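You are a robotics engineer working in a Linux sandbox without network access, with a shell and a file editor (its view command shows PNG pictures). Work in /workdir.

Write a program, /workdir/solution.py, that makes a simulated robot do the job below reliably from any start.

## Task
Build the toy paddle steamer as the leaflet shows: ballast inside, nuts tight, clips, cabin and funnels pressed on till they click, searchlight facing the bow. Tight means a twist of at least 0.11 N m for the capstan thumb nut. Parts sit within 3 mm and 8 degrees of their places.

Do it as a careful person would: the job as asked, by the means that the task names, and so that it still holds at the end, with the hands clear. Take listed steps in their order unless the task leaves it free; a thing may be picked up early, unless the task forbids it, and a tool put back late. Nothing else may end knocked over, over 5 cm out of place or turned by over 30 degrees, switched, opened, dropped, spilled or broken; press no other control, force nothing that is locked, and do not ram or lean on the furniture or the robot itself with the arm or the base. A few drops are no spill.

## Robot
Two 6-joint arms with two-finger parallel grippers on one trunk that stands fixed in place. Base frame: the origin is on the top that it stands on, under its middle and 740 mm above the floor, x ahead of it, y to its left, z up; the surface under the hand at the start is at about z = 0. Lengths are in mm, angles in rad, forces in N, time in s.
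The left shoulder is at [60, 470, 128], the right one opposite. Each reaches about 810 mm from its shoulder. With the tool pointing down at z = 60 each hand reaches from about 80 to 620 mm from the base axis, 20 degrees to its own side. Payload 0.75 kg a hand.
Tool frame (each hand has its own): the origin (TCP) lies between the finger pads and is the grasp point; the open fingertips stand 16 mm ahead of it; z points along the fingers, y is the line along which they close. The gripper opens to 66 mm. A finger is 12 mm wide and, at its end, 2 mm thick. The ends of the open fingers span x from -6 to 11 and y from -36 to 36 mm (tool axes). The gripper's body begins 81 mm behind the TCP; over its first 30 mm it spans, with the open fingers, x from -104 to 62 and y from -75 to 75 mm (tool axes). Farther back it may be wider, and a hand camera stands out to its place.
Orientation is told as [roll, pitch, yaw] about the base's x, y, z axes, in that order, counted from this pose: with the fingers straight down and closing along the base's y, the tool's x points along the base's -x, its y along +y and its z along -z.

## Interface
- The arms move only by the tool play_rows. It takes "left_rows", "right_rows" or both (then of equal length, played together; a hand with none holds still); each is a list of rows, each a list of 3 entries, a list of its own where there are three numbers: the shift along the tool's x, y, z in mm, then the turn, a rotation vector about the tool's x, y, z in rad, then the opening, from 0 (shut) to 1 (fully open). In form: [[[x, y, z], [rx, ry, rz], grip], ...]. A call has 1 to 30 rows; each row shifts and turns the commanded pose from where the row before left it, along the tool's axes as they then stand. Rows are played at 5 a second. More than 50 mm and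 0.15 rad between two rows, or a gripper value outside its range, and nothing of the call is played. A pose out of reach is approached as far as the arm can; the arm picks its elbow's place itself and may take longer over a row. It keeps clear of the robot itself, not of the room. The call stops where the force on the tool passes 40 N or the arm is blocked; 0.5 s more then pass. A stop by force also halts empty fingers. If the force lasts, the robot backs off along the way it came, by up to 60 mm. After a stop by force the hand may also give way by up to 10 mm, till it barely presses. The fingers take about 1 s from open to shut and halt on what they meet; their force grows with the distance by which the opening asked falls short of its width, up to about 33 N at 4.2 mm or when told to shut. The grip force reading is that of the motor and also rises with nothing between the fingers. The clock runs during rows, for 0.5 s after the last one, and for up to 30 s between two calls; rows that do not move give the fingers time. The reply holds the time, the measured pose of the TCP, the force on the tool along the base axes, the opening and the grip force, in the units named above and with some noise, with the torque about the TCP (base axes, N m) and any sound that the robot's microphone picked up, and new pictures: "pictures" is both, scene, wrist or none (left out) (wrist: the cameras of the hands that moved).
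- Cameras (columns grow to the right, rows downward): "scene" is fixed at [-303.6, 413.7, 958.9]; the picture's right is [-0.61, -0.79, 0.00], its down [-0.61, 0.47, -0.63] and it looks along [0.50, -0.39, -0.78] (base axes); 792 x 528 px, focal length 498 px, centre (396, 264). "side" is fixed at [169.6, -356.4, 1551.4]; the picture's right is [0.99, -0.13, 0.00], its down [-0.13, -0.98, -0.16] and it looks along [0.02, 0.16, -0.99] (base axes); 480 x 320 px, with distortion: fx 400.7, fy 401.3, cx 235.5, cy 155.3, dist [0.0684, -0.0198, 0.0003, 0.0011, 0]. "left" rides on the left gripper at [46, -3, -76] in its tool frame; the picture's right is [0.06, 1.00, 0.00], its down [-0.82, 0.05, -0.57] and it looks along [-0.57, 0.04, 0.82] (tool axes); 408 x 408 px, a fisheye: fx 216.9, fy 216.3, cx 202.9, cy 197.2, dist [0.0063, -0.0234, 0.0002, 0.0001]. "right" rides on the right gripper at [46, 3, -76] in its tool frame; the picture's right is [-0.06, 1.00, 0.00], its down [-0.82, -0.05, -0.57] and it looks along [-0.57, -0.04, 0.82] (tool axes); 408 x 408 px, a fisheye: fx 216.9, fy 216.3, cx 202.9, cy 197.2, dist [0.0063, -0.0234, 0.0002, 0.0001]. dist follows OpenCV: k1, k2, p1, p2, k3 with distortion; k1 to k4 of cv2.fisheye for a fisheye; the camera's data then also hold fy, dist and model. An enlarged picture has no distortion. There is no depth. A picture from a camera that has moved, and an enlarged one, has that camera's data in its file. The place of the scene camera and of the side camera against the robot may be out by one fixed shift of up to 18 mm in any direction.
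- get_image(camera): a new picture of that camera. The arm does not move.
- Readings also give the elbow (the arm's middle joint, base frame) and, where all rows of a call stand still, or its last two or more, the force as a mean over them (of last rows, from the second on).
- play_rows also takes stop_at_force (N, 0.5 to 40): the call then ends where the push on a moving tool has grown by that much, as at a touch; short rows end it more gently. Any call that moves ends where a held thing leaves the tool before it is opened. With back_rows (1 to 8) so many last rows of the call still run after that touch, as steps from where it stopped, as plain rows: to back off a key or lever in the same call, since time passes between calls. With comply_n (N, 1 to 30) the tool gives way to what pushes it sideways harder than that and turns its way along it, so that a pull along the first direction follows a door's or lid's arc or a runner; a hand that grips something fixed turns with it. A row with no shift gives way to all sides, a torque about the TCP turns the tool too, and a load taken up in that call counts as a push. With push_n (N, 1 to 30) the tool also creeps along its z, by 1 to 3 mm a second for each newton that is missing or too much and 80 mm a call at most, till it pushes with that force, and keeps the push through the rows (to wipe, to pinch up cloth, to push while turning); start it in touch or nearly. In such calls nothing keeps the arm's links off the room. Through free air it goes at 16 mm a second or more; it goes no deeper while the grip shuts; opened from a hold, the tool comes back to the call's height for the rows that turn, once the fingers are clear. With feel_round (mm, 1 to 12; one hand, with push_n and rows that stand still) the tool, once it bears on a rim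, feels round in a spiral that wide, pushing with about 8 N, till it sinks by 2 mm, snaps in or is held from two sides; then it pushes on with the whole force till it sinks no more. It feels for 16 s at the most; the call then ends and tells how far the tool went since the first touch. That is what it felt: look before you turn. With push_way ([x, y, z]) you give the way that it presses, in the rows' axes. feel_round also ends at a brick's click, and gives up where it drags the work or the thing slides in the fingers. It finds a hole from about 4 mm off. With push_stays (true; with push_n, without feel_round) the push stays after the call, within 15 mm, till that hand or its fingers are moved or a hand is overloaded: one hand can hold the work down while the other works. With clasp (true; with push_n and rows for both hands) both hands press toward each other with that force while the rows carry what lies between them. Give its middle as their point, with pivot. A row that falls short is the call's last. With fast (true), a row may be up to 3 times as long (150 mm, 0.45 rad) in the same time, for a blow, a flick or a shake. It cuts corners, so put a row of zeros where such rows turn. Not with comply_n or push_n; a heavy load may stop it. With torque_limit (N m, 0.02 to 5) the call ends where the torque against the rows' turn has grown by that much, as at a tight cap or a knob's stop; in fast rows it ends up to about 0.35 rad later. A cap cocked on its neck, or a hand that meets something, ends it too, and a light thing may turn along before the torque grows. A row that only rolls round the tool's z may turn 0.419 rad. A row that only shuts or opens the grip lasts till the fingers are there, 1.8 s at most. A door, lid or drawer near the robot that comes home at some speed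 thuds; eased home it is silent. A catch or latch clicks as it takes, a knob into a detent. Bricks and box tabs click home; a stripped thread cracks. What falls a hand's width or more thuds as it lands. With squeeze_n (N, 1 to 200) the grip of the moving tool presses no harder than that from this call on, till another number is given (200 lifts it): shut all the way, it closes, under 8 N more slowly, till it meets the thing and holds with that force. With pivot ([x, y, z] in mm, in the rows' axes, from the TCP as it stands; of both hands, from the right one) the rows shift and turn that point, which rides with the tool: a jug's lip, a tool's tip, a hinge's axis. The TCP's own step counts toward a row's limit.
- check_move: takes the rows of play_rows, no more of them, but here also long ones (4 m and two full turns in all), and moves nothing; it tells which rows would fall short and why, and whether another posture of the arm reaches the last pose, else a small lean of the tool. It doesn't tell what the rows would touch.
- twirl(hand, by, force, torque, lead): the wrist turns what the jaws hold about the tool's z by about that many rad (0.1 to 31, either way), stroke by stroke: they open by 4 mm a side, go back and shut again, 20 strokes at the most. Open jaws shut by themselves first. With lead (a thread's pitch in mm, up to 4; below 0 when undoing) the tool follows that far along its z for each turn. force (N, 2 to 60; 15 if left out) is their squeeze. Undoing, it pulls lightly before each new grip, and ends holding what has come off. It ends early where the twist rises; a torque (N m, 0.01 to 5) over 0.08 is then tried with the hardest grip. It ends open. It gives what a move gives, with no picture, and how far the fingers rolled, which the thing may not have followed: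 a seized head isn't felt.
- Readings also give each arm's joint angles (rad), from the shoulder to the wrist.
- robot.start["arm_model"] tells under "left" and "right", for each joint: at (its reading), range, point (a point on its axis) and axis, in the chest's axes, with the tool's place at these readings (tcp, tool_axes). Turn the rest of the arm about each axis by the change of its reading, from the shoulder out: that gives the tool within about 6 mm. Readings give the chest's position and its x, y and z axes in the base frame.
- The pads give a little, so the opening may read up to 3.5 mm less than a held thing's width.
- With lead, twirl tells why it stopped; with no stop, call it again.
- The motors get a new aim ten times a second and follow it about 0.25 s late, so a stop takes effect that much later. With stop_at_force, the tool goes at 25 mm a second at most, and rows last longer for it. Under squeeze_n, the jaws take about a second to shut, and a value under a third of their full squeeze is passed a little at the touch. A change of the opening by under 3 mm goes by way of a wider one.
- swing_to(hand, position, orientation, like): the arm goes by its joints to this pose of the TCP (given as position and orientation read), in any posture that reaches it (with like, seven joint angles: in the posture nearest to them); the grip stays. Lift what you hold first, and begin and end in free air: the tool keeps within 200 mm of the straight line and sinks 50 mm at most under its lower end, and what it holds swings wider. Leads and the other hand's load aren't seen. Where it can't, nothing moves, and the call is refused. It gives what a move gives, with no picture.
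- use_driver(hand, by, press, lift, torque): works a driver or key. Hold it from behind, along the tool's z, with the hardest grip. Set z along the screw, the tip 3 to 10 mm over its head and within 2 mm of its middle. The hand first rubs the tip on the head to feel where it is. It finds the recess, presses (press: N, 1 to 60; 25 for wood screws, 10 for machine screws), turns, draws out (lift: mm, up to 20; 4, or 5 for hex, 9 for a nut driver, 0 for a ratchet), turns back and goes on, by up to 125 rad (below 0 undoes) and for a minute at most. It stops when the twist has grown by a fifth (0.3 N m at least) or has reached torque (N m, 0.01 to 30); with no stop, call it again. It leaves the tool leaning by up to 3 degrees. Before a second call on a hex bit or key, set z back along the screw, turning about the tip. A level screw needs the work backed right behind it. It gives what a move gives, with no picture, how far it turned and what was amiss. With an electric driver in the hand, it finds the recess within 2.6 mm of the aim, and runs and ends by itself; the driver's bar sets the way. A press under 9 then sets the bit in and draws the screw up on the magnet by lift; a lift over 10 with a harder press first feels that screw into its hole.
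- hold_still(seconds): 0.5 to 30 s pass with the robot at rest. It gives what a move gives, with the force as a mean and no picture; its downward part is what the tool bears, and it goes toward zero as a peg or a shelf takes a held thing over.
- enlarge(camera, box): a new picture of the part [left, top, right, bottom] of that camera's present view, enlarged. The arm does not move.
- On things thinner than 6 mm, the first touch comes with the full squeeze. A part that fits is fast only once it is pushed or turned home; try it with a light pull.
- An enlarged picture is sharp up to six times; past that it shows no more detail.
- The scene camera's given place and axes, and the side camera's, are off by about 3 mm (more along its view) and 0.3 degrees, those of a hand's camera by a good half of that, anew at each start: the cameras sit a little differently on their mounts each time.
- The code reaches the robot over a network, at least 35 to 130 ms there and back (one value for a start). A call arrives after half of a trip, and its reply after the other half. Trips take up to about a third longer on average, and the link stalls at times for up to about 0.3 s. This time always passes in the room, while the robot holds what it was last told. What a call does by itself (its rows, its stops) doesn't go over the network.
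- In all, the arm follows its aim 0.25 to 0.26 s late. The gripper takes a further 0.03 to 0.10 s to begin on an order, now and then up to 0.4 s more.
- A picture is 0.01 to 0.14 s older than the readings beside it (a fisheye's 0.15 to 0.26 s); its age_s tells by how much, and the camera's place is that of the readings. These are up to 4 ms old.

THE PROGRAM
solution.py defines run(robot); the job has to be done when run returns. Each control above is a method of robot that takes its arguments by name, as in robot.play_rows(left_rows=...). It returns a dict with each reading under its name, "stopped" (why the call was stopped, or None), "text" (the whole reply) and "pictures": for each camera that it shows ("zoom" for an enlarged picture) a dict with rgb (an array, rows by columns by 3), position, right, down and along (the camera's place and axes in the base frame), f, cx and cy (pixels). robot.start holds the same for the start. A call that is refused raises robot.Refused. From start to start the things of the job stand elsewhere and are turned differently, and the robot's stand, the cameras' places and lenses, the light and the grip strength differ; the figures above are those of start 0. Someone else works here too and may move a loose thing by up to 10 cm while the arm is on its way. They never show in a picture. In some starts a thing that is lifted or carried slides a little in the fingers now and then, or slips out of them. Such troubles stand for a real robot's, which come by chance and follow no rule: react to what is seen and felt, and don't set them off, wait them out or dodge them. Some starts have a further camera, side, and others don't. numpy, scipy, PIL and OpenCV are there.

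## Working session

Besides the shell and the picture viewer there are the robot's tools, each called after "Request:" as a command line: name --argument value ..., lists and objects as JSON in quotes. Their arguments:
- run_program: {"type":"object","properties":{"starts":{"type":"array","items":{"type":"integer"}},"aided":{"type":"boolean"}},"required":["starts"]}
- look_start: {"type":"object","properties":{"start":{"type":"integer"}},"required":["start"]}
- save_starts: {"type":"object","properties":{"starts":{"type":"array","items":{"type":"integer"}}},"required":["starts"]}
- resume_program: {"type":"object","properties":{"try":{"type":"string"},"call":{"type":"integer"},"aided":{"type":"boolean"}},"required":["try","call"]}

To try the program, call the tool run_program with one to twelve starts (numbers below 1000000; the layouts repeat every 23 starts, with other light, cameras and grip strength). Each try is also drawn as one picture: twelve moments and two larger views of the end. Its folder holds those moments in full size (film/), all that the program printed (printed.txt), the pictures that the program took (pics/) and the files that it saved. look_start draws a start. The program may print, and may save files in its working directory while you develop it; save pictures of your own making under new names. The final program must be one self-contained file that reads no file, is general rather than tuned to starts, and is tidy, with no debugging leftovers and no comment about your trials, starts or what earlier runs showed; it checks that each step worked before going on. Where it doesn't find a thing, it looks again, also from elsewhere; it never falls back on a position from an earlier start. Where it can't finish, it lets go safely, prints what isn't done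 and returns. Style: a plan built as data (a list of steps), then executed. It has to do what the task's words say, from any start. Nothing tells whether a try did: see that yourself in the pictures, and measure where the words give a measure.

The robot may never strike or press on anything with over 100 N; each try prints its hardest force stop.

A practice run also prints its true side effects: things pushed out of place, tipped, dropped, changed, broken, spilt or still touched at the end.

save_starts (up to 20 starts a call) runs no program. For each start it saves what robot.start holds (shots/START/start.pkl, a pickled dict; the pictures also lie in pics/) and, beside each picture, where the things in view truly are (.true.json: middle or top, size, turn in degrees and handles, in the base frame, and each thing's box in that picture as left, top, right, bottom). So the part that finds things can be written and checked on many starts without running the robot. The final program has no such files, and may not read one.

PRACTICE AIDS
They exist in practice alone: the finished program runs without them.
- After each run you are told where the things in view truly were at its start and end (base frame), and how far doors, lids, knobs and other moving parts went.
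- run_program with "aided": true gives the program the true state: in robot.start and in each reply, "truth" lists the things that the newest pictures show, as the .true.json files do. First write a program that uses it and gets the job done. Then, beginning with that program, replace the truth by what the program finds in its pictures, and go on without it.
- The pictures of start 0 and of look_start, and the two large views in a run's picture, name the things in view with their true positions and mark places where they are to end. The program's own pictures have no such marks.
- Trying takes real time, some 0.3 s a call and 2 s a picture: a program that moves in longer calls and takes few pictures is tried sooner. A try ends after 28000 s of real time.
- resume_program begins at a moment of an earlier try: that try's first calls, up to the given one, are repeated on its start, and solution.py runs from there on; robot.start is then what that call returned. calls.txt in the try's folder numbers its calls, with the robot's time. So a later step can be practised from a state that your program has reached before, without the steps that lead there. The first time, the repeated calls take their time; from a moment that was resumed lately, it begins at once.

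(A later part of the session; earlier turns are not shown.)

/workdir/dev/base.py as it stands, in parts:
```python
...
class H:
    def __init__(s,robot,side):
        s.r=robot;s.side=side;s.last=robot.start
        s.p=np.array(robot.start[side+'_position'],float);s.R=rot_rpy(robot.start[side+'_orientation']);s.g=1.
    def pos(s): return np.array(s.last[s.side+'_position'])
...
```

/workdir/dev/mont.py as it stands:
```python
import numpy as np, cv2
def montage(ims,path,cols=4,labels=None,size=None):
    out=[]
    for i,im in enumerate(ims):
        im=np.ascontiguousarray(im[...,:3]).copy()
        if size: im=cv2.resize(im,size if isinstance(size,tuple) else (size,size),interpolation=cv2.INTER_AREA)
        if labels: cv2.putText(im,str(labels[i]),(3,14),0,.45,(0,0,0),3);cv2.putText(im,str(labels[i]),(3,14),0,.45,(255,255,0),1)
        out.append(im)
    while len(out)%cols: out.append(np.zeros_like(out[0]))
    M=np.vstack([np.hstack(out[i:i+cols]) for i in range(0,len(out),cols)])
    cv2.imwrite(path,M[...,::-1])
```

View /workdir/pics/a.png

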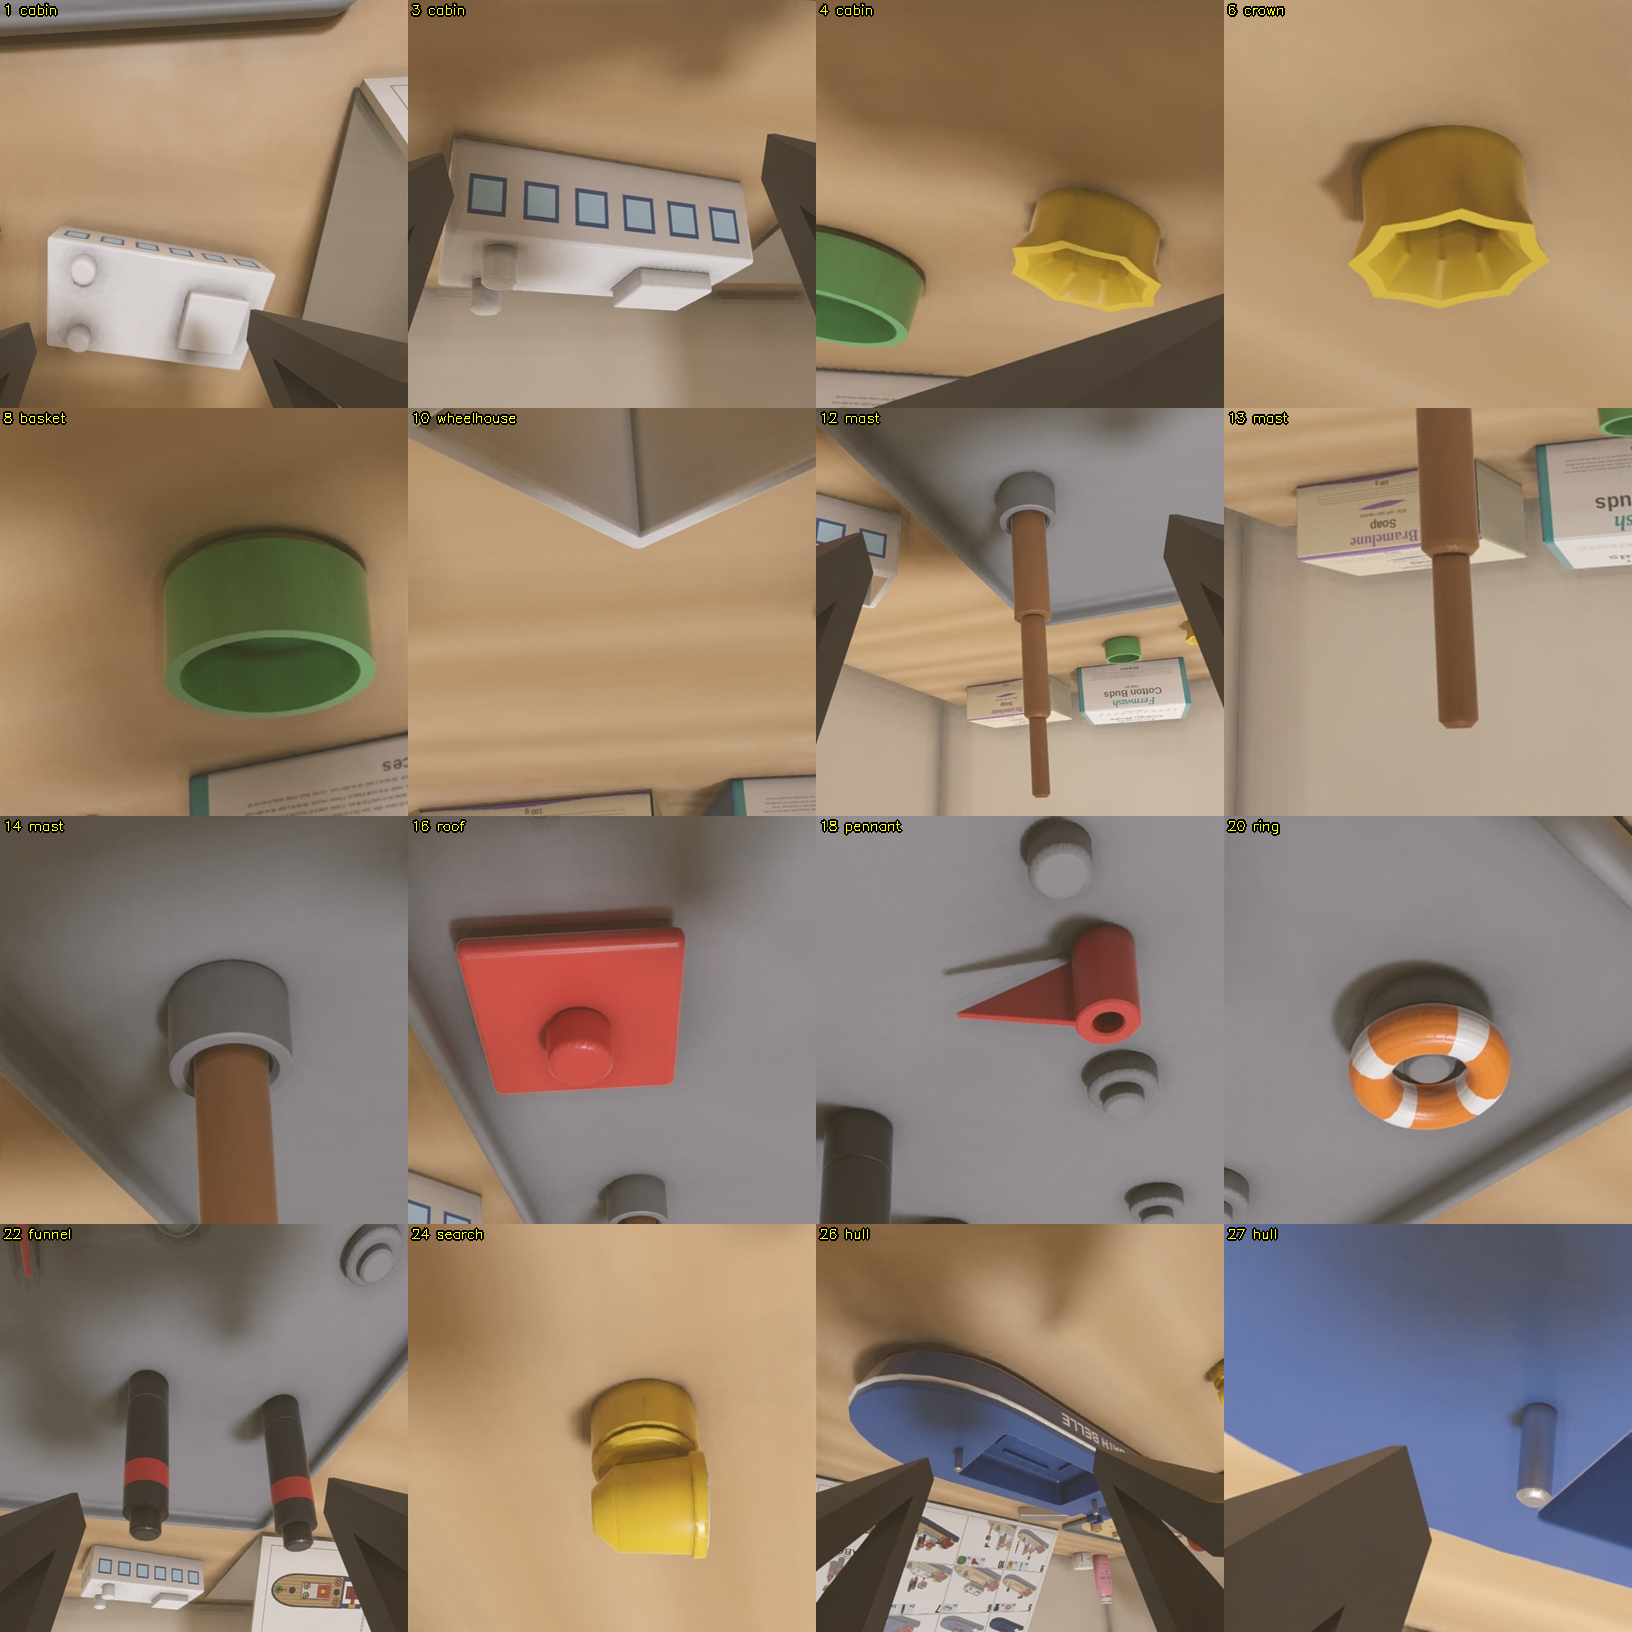

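View /workdir/pics/b.png

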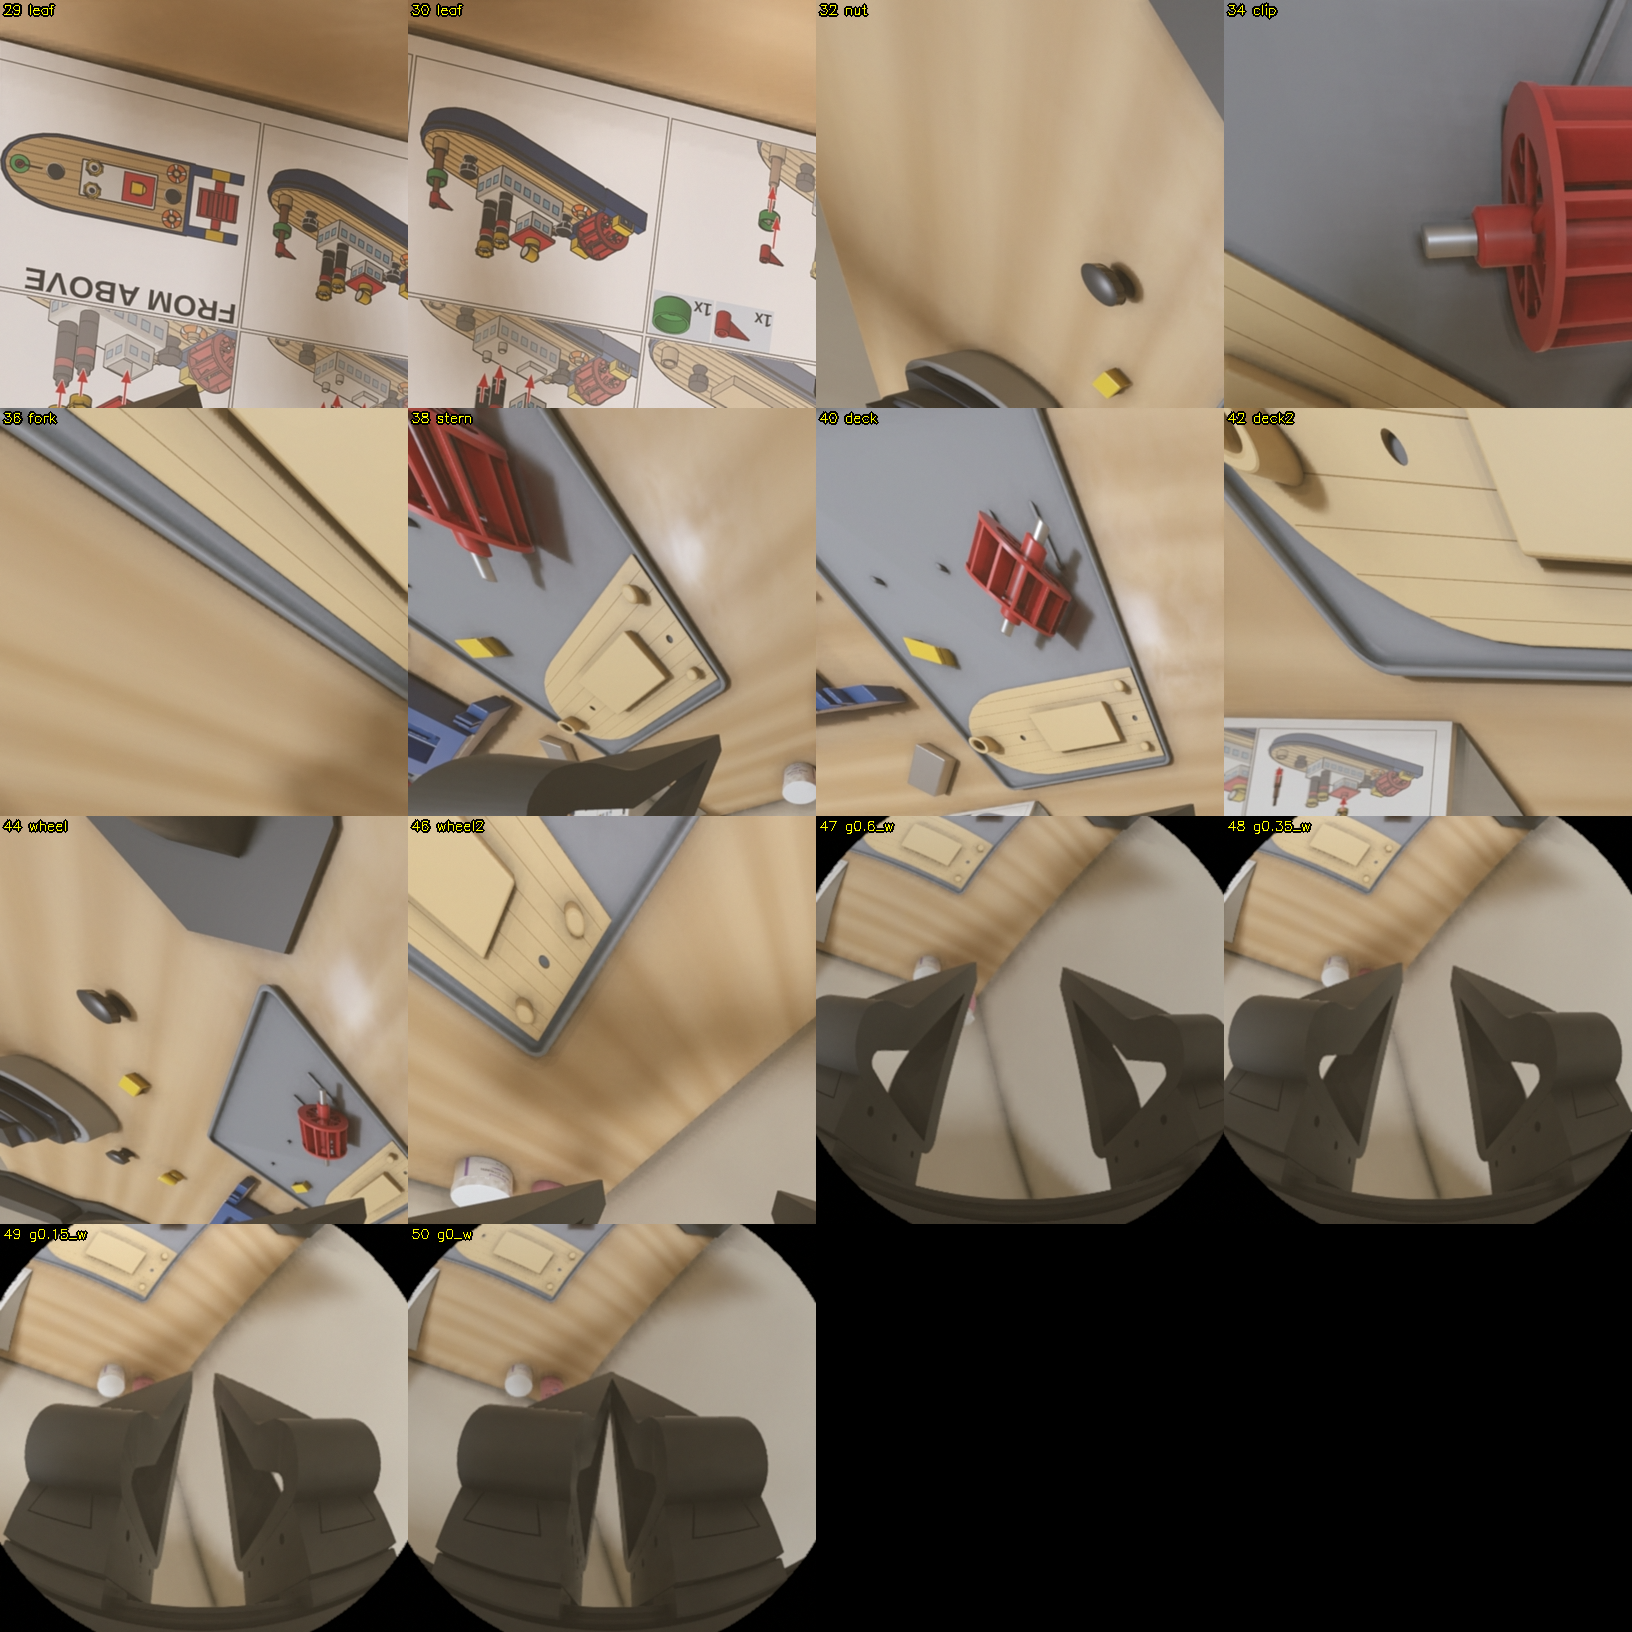

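```bash
cd /workdir; mkdir -p src
cat > src/a_geometry.py <<'EOF'
"""Builds the toy paddle steamer with two arms, steered by model-based vision."""
import itertools

import cv2
import numpy as np
from scipy.spatial.transform import Rotation

PI = np.pi
DEG = PI / 180
UP = np.array([0.0, 0.0, 1.0])
DOWNWARD = np.diag([-1.0, 1.0, -1.0])


# ---------------------------------------------------------------- poses (4 x 4, mm)

def pose(position=(0, 0, 0), axes=None):
    T = np.eye(4)
    T[:3, 3] = position
    if axes is not None:
        T[:3, :3] = axes
    return T


def rot(vector):
    return Rotation.from_rotvec(vector).as_matrix()


def rotvec(axes):
    return Rotation.from_matrix(axes[:3, :3]).as_rotvec()


def at(x=0.0, y=0.0, z=0.0, yaw=0.0):
    return pose((x, y, z), rot([0, 0, yaw]))


def inv(T):
    return pose(-T[:3, :3].T @ T[:3, 3], T[:3, :3].T)


def apply(T, points):
    return np.asarray(points, float) @ T[:3, :3].T + T[:3, 3]


def yaw_of(T):
    return np.arctan2(T[1, 0] - T[0, 1], T[0, 0] + T[1, 1])


def tilt_of(T):
    return np.arccos(np.clip(T[2, 2], -1, 1))


def wrap(angle, period=2 * PI):
    return (angle + period / 2) % period - period / 2


def norm(v):
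    return np.linalg.norm(v, axis=-1)


def unit(v):
    return v / (norm(v)[..., None] + 1e-12)


def nudged(T, step):
    """T shifted and turned about its own origin, along the outer frame's axes."""
    return pose(T[:3, 3] + step[:3], rot(step[3:]) @ T[:3, :3])


def gap(A, B):
    """The step that takes pose A to pose B."""
    return np.r_[B[:3, 3] - A[:3, 3], rotvec(B[:3, :3] @ A[:3, :3].T)]


def lifted(T, height):
    return pose(T[:3, 3] + height * UP, T[:3, :3])


# ---------------------------------------------------------------- meshes

def circle(radius, n=24, x=0.0, y=0.0):
    a = np.arange(n) * 2 * PI / n
    return np.c_[x + radius * np.cos(a), y + radius * np.sin(a)]


def rectangle(length, width, x=0.0, y=0.0):
    return np.array([[1, 1], [-1, 1], [-1, -1], [1, -1]]) * [length / 2, width / 2] + [x, y]


def loft(colour, *levels, place=None):
    """A surface through closed outlines (points, z): from below outwards, up, then inwards."""
    loops = np.array([np.c_[outline, np.full(len(outline), z)] for outline, z in levels])
    colours = [colour] * (len(loops) - 1) if isinstance(colour, str) else list(colour)
    return (loops if place is None else apply(place, loops)), colours


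def lathe(colour, profile, x=0.0, y=0.0, place=None, n=24):
    return loft(colour, *[(circle(r, n, x, y), z) for r, z in profile], place=place)


def prism(colour, outline, low, high, place=None):
    hub = np.tile(np.mean(outline, axis=0), (len(outline), 1))
    return loft(colour, (hub, low), (outline, low), (outline, high), (hub, high), place=place)


def block(colour, length, width, low, high, x=0.0, y=0.0, place=None):
    return prism(colour, rectangle(length, width, x, y), low, high, place)


class Mesh:
    """Triangles (to hide and to paint) and short edge pieces (to match against pictures)."""

    def __init__(self, *lofts):
        triangles, paint, edges = [], [], []
        for loops, colours in lofts:
            a, d = loops[:-1], loops[1:]
            b, c = np.roll(a, -1, axis=1), np.roll(d, -1, axis=1)
            normal = unit(np.cross(c - a, d - b))
            for corners in ((a, b, c), (a, c, d)):
                triangles.append(np.stack(corners, axis=2).reshape(-1, 3, 3))
                paint += [colour for colour in colours for _ in range(a.shape[1])]
            for k, ring in enumerate(loops):
                low, high = max(k - 1, 0), min(k, len(colours) - 1)
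                marked = low == high or colours[low] != colours[high]
                edges.append((ring, np.roll(ring, -1, axis=0), normal[low], normal[high], marked))
            for k in range(len(colours)):
                edges.append((a[k], d[k], np.roll(normal[k], 1, axis=0), normal[k], False))
        triangles = np.concatenate(triangles)
        normals = np.cross(triangles[:, 1] - triangles[:, 0], triangles[:, 2] - triangles[:, 0])
        solid = norm(normals) > 1e-6
        self.triangles, self.normals, self.paint = triangles[solid], unit(normals[solid]), np.array(paint)[solid]
        start, end, left, right = (np.concatenate([e[i] for e in edges]) for i in range(4))
        marked = np.concatenate([np.full(len(e[0]), e[4]) for e in edges])
        bend = np.sum(left * right, axis=1)
        keep = np.flatnonzero((norm(end - start) > 1e-6) & (marked | (bend < 0.99995)))
        pieces = np.ceil(norm(end - start)[keep] / 4).astype(int)
        self.source = index = np.repeat(keep, pieces)
        self.share = 1 / np.repeat(pieces, pieces)
        self.begin = np.concatenate([np.arange(n) / n for n in pieces])
        self.ends = start, end
        self.run = (end - start)[index] * self.share[:, None]
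        self.start = start[index] + (end - start)[index] * self.begin[:, None]
        self.left, self.right, self.sharp = left[index], right[index], (marked | (bend < 0.72))[index]
        self.points = np.unique(self.triangles.reshape(-1, 3).round(3), axis=0)
        self.middle = (self.points.min(axis=0) + self.points.max(axis=0)) / 2
        self.radius = norm(self.points - self.middle).max()

    def hides(self, eye, points):
        """Which of the points (own frame) lie behind this body, seen from the eye."""
        rays = points - eye
        reach = norm(rays)
        rays = rays / reach[:, None]
        along = rays @ (self.middle - eye)
        near = np.flatnonzero((along ** 2 + self.radius ** 2 > np.sum((self.middle - eye) ** 2))
                              & (along - self.radius < reach))
        hidden = np.zeros(len(points), bool)
        if len(near):
            depth = np.sum((self.triangles[:, 0] - eye) * self.normals, axis=1)
            front = depth < 0
            corners = self.triangles[front] - eye
            rays = rays[near]
            inside = np.ones((len(near), len(corners)), bool)
            for i in range(3):
                inside &= rays @ np.cross(corners[:, i], corners[:, i - 1]).T >= 0
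            ray, face = np.nonzero(inside)
            slope = np.sum(rays[ray] * self.normals[front][face], axis=1)
            hidden[near[ray[depth[front][face] / np.minimum(slope, -1e-9) < reach[near][ray] - 0.6]]] = True
        return hidden
EOF
cat > src/c_vision.py <<'EOF'


# ---------------------------------------------------------------- pictures and model fitting

class View:
    """A picture, its lens, and the camera's pose T."""

    def __init__(self, picture):
        self.rgb = np.asarray(picture["rgb"])[..., :3]
        axes = np.array([picture["right"], picture["down"], picture["along"]], float).T
        self.T = pose(picture["position"], Rotation.from_matrix(axes).as_matrix())
        self.focal = np.array([picture["f"], picture.get("fy", picture["f"])])
        self.centre = np.array([picture["cx"], picture["cy"]]) - 0.5
        self.model = picture.get("model")
        self.dist = picture.get("dist")
        self.size = np.array(self.rgb.shape[1::-1])
        self._tones = None

    def lens(self, X):
        """Pixels of points given in the camera's frame."""
        if self.model == "fisheye":
            r = np.hypot(X[..., 0], X[..., 1]) + 1e-9
            angle = np.minimum(np.arctan2(r, X[..., 2]), 1.5)
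            bent = angle * (1 + sum(k * angle ** (2 * i + 2) for i, k in enumerate(self.dist)))
            flat = X[..., :2] * (bent / r)[..., None]
        else:
            flat = X[..., :2] / np.maximum(X[..., 2:], 1e-3)
            if self.model:
                r2 = np.minimum(np.sum(flat ** 2, axis=-1, keepdims=True), 1.0)
                flat = flat * (1 + self.dist[0] * r2 + self.dist[1] * r2 ** 2)
        return flat * self.focal + self.centre

    def project(self, points):
        return self.lens(apply(inv(self.T), points))

    def rays(self, pixels):
        pixels = np.asarray(pixels, float)
        flat = (pixels - self.centre) / self.focal
        for _ in range(6):
            if self.model == "fisheye":
                angle = norm(flat)[..., None]
                X = np.concatenate([unit(flat) * np.sin(angle), np.cos(angle)], axis=-1)
            else:
                X = np.concatenate([flat, np.ones_like(flat[..., :1])], axis=-1)
            flat = flat + (pixels - self.lens(X)) / self.focal
        return unit(X) @ self.T[:3, :3].T

    def on_level(self, pixels, z):
        rays = self.rays(pixels)
        return self.T[:3, 3] + rays * ((z - self.T[2, 3]) / np.minimum(rays[..., 2:], -1e-3))

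    def shows(self, pixels, margin=3):
        inside = np.all((pixels >= margin) & (pixels <= self.size - 1 - margin), axis=-1)
        return inside & (norm((pixels - self.centre) / self.focal) < 1.0) if self.model == "fisheye" else inside

    def scale(self, point):
        """Pixels per mm at a point."""
        X = apply(inv(self.T), point)
        return self.focal[0] / max(norm(X) if self.model == "fisheye" else X[2], 1.0)

    @property
    def tones(self):
        """Log brightness and two colour contrasts; colour weighs more, since shadows have none."""
        if self._tones is None:
            logs = np.log(cv2.GaussianBlur(self.rgb.astype(np.float32), (0, 0), 0.7) + 25)
            self._tones = logs @ np.array([[0.33, 1.2, -0.6], [0.34, -1.2, -0.6], [0.33, 0, 1.2]], np.float32)
        return self._tones


def sample(image, pixels):
    pixels = pixels.astype(np.float32)
    flat = pixels.reshape(len(pixels), -1, 2)
    values = cv2.remap(image, flat[..., 0], flat[..., 1], cv2.INTER_LINEAR, borderMode=cv2.BORDER_REPLICATE)
    return values.reshape(pixels.shape[:-1] + image.shape[2:])


class Outline:
    """Points on the edges of posed bodies that a view can see, with their pixels and normals."""

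    def __init__(self, view, bodies, screens=(), count=350):
        eye = view.T[:3, 3]
        start, run, piece = [], [], []
        for mesh, T in bodies:
            sight = apply(inv(T), eye) - mesh.start
            left, right = np.sum(sight * mesh.left, axis=1) > 0, np.sum(sight * mesh.right, axis=1) > 0
            drawn = np.flatnonzero((left != right) | (mesh.sharp & left))
            start.append(apply(T, mesh.start[drawn]))
            run.append(mesh.run[drawn] @ T[:3, :3].T)
            piece.append(drawn)
        start, run, piece = np.concatenate(start), np.concatenate(run), np.concatenate(piece)
        a, b = view.project(start), view.project(start + run)
        length = norm(b - a) * (view.shows(a, -20) & view.shows(b, -20))
        total = np.r_[0, np.cumsum(length)]
        self.spacing = max(total[-1] / count, 2.0)
        marks = np.arange(self.spacing / 2, total[-1], self.spacing)
        i = np.searchsorted(total, marks) - 1
        part = (marks - total[i]) / length[i]
        points = start[i] + run[i] * part[:, None]
        pixels = view.project(points)
        seen = view.shows(pixels) & (points[:, 2] > -1e3)
        for mesh, T in list(screens) + list(bodies):
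            back = inv(T)
            seen[seen] = ~mesh.hides(apply(back, eye), apply(back, points[seen]))
        self.points, self.pixels, self.piece, self.part = points[seen], pixels[seen], piece[i][seen], part[seen]
        self.along = unit(b - a)[i][seen]
        self.normals = self.along[:, ::-1] * [1, -1]

    def contrasts(self, view, reach):
        """Offsets along each normal, and strengths, of the picture's strongest edges there."""
        steps = np.arange(-reach - 2, reach + 3)
        line = self.pixels[:, None] + self.normals[:, None] * steps[None, :, None]
        tones = sum(sample(view.tones, line + self.along[:, None] * k) for k in (-1.5, 0, 1.5)) / 3
        slope = norm(tones[:, 2:] - tones[:, :-2])
        before, here, after = slope[:, :-2], slope[:, 1:-1], slope[:, 2:]
        peak = here * ((here >= before) & (here > after))
        offset = steps[2:-2] + 0.5 * (before - after) / np.minimum(before - 2 * here + after, -1e-6)
        best = np.argsort(-peak, axis=1)[:, :4]
        return np.take_along_axis(offset, best, 1), np.take_along_axis(peak, best, 1)


def edge_weight(strength):
    return strength ** 2 / (strength ** 2 + 0.07 ** 2)


def pull(offsets, strengths, moved, blur):
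    """Softly match each outline point to its edges: where it is drawn to, and how firmly."""
    like = edge_weight(strengths) * np.sqrt(strengths / (strengths.max(axis=1, keepdims=True) + 1e-9))
    like = like * np.exp(-0.5 * np.minimum(((offsets - moved[:, None]) / blur) ** 2, 60))
    total = like.sum(axis=1)
    return np.sum(like * offsets, axis=1) / (total + 1e-12), total / (total + 0.25)


def motion_rows(view, outline, origin):
    """How far each outline point moves along its normal per step of its body about the origin."""
    grad = np.stack([np.sum((view.project(outline.points + 0.01 * e) - outline.pixels) * outline.normals, axis=1)
                     for e in np.eye(3)], axis=1) / 0.01
    return np.c_[grad, np.cross(outline.points - origin, grad)]


def firmness(xy, z, tilt, yaw):
    """Information matrix for these standard deviations (mm and degrees)."""
    return np.diag(1 / np.array([xy, xy, z, tilt * DEG, tilt * DEG, yaw * DEG]) ** 2)


class Fit:
    """A body's pose T from the edges in some views, with its support (0 to 1) and information."""

    def __init__(self, views, bodies, T, belief, prior=None, screens=(), reach=(3.0, 1.5, 0.8), count=350):
        prior = T if prior is None else prior
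        self.support, self.seen, self.information = 0.0, 0, np.zeros((6, 6))
        for width in reach:
            parts = []
            for view in views:
                outline = Outline(view, [(mesh, T @ local) for mesh, local in bodies], screens, count)
                if len(outline.points) >= 8:
                    scale = view.scale(outline.points[np.argmin(norm(outline.points - view.T[:3, 3]))])
                    pixels = int(np.clip(np.ceil(width * scale), 3, 30))
                    parts.append((motion_rows(view, outline, T[:3, 3]), *outline.contrasts(view, pixels), pixels,
                                  np.hypot(0.35, 0.15 * scale), min(outline.spacing / 12, 1.0)))
            if not parts:
                break
            step, away = np.zeros(6), gap(T, prior)
            for share in (0.5, 0.4, 0.3, 0.25, 0.2, 0.2):
                H, g, matches = np.zeros((6, 6)), np.zeros(6), []
                for J, offsets, strengths, pixels, noise, worth in parts:
                    aim, weight = pull(offsets, strengths, J @ step, max(share * pixels, 2 * noise))
                    matches.append(weight)
                    weight = weight * worth / noise ** 2
                    H += J.T @ (J * weight[:, None])
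                    g += J.T @ (weight * aim)
                step = np.linalg.solve(H + belief, g + belief @ away)
            T = nudged(T, step)
            matches = np.concatenate(matches)
            self.support, self.seen, self.information = float(matches.mean() / 0.8), len(matches), H
        self.T = T


def alone(mesh):
    return [(mesh, np.eye(4))]


def edge_maps(view, shrink):
    """Edge strength in eight directions, on the picture shrunk by a factor."""
    tones = cv2.resize(view.tones, None, fx=1 / shrink, fy=1 / shrink, interpolation=cv2.INTER_AREA)
    gx, gy = (cv2.Sobel(tones, cv2.CV_32F, *order) / 4 for order in ((1, 0), (0, 1)))
    whole = np.sum(gx ** 2 + gy ** 2, axis=2) + 1e-9
    maps = []
    for a in np.arange(8) * PI / 8:
        facing = np.sum((gx * np.float32(np.cos(a)) + gy * np.float32(np.sin(a))) ** 2, axis=2)
        maps.append(cv2.GaussianBlur(edge_weight(np.sqrt(facing)) * (facing / whole) ** 3, (0, 0), 0.7))
    return maps


def slide(view, bodies, poses, radius, screens=(), grain=0.8, keep=1):
    """Slide each pose level by up to radius (mm); return the best (score, pose) by the picture's edges."""
    scale = view.scale(poses[0][:3, 3])
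    shrink = max(grain * scale, 1.0)
    r = int(min(radius * scale / shrink, 90)) + 1
    maps = [np.pad(m, r) for m in edge_maps(view, shrink)]
    found = []
    for T in poses:
        outline = Outline(view, [(mesh, T @ local) for mesh, local in bodies], screens, 200)
        if len(outline.points) < 8:
            continue
        cells = np.round((outline.pixels + 0.5) / shrink - 0.5).astype(int)
        bins = np.round(np.arctan2(outline.normals[:, 1], outline.normals[:, 0]) * 8 / PI).astype(int) % 8
        score = sum(maps[k][v:v + 2 * r + 1, u:u + 2 * r + 1] for (u, v), k in zip(cells, bins)) / len(cells)
        v, u = np.unravel_index(np.argmax(score), score.shape)
        middle = outline.points.mean(axis=0)
        shift = view.on_level(view.project(middle) + (np.array([u, v]) - r) * shrink, middle[2]) - middle
        found.append((float(score[v, u]), pose(T[:3, 3] + shift, T[:3, :3])))
    return sorted(found, key=lambda f: -f[0])[:keep]
EOF
cat > dev/lib.py <<'EOF'
import sys,pickle,json,glob,os
sys.path.insert(0,'/workdir/dev')
for _f in sorted(glob.glob('/workdir/src/*.py')): exec(compile(open(_f).read(),_f,'exec'))
from mont import montage
np.set_printoptions(precision=2,suppress=True,linewidth=170)
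def loadpic(path):
    d=json.load(open(path.replace('.png','.json')));d['rgb']=cv2.imread(path)[...,::-1].copy();return View(d)
def draw(view,bodies,screens=(),k=1,im=None,col=(0,255,0),count=900):
    if im is None: im=cv2.resize(np.ascontiguousarray(view.rgb),None,fx=k,fy=k,interpolation=cv2.INTER_CUBIC)
    o=Outline(view,bodies,screens,count)
    for u,v in (o.pixels+.5)*k-.5:
        u=int(round(u));v=int(round(v))
        if 0<=v<im.shape[0] and 0<=u<im.shape[1]: im[v,u]=col
    return im
def ortho(view,T,x0,x1,y0,y1,z,res=.25,grid=10):
    X,Y=np.meshgrid(np.arange(x0,x1,res),np.arange(y1,y0,-res))
    uv=view.project(apply(T,np.stack([X,Y,np.full_like(X,z)],-1))).astype(np.float32)
    im=cv2.remap(np.ascontiguousarray(view.rgb),uv[...,0],uv[...,1],cv2.INTER_CUBIC)
    if grid:
        for x in range(int(np.ceil(x0/grid))*grid,int(x1),grid):
            for y in range(int(np.ceil((y0+1)/grid))*grid,int(y1),grid):
                cv2.circle(im,(int((x-x0)/res),int((y1-y)/res)),1 if (x%50 or y%50) else 3,(255,255,255),-1)
    return im
EOF
python3 - <<'EOF'
exec(open('dev/lib.py').read())
v=loadpic('runs/002_start0/pics/006_zoom.png');v2=loadpic('runs/002_start0/pics/007_zoom.png')
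a=ortho(v,at(275,-75,0,-PI/2),-190,190,-75,75,42,.3)
b=ortho(v2,at(390,263,0,-PI/2),-190,190,-75,75,8,.3)
cv2.imwrite('pics/a.png',np.vstack([a,b])[...,::-1])
EOF
```

```text
(no output)
```

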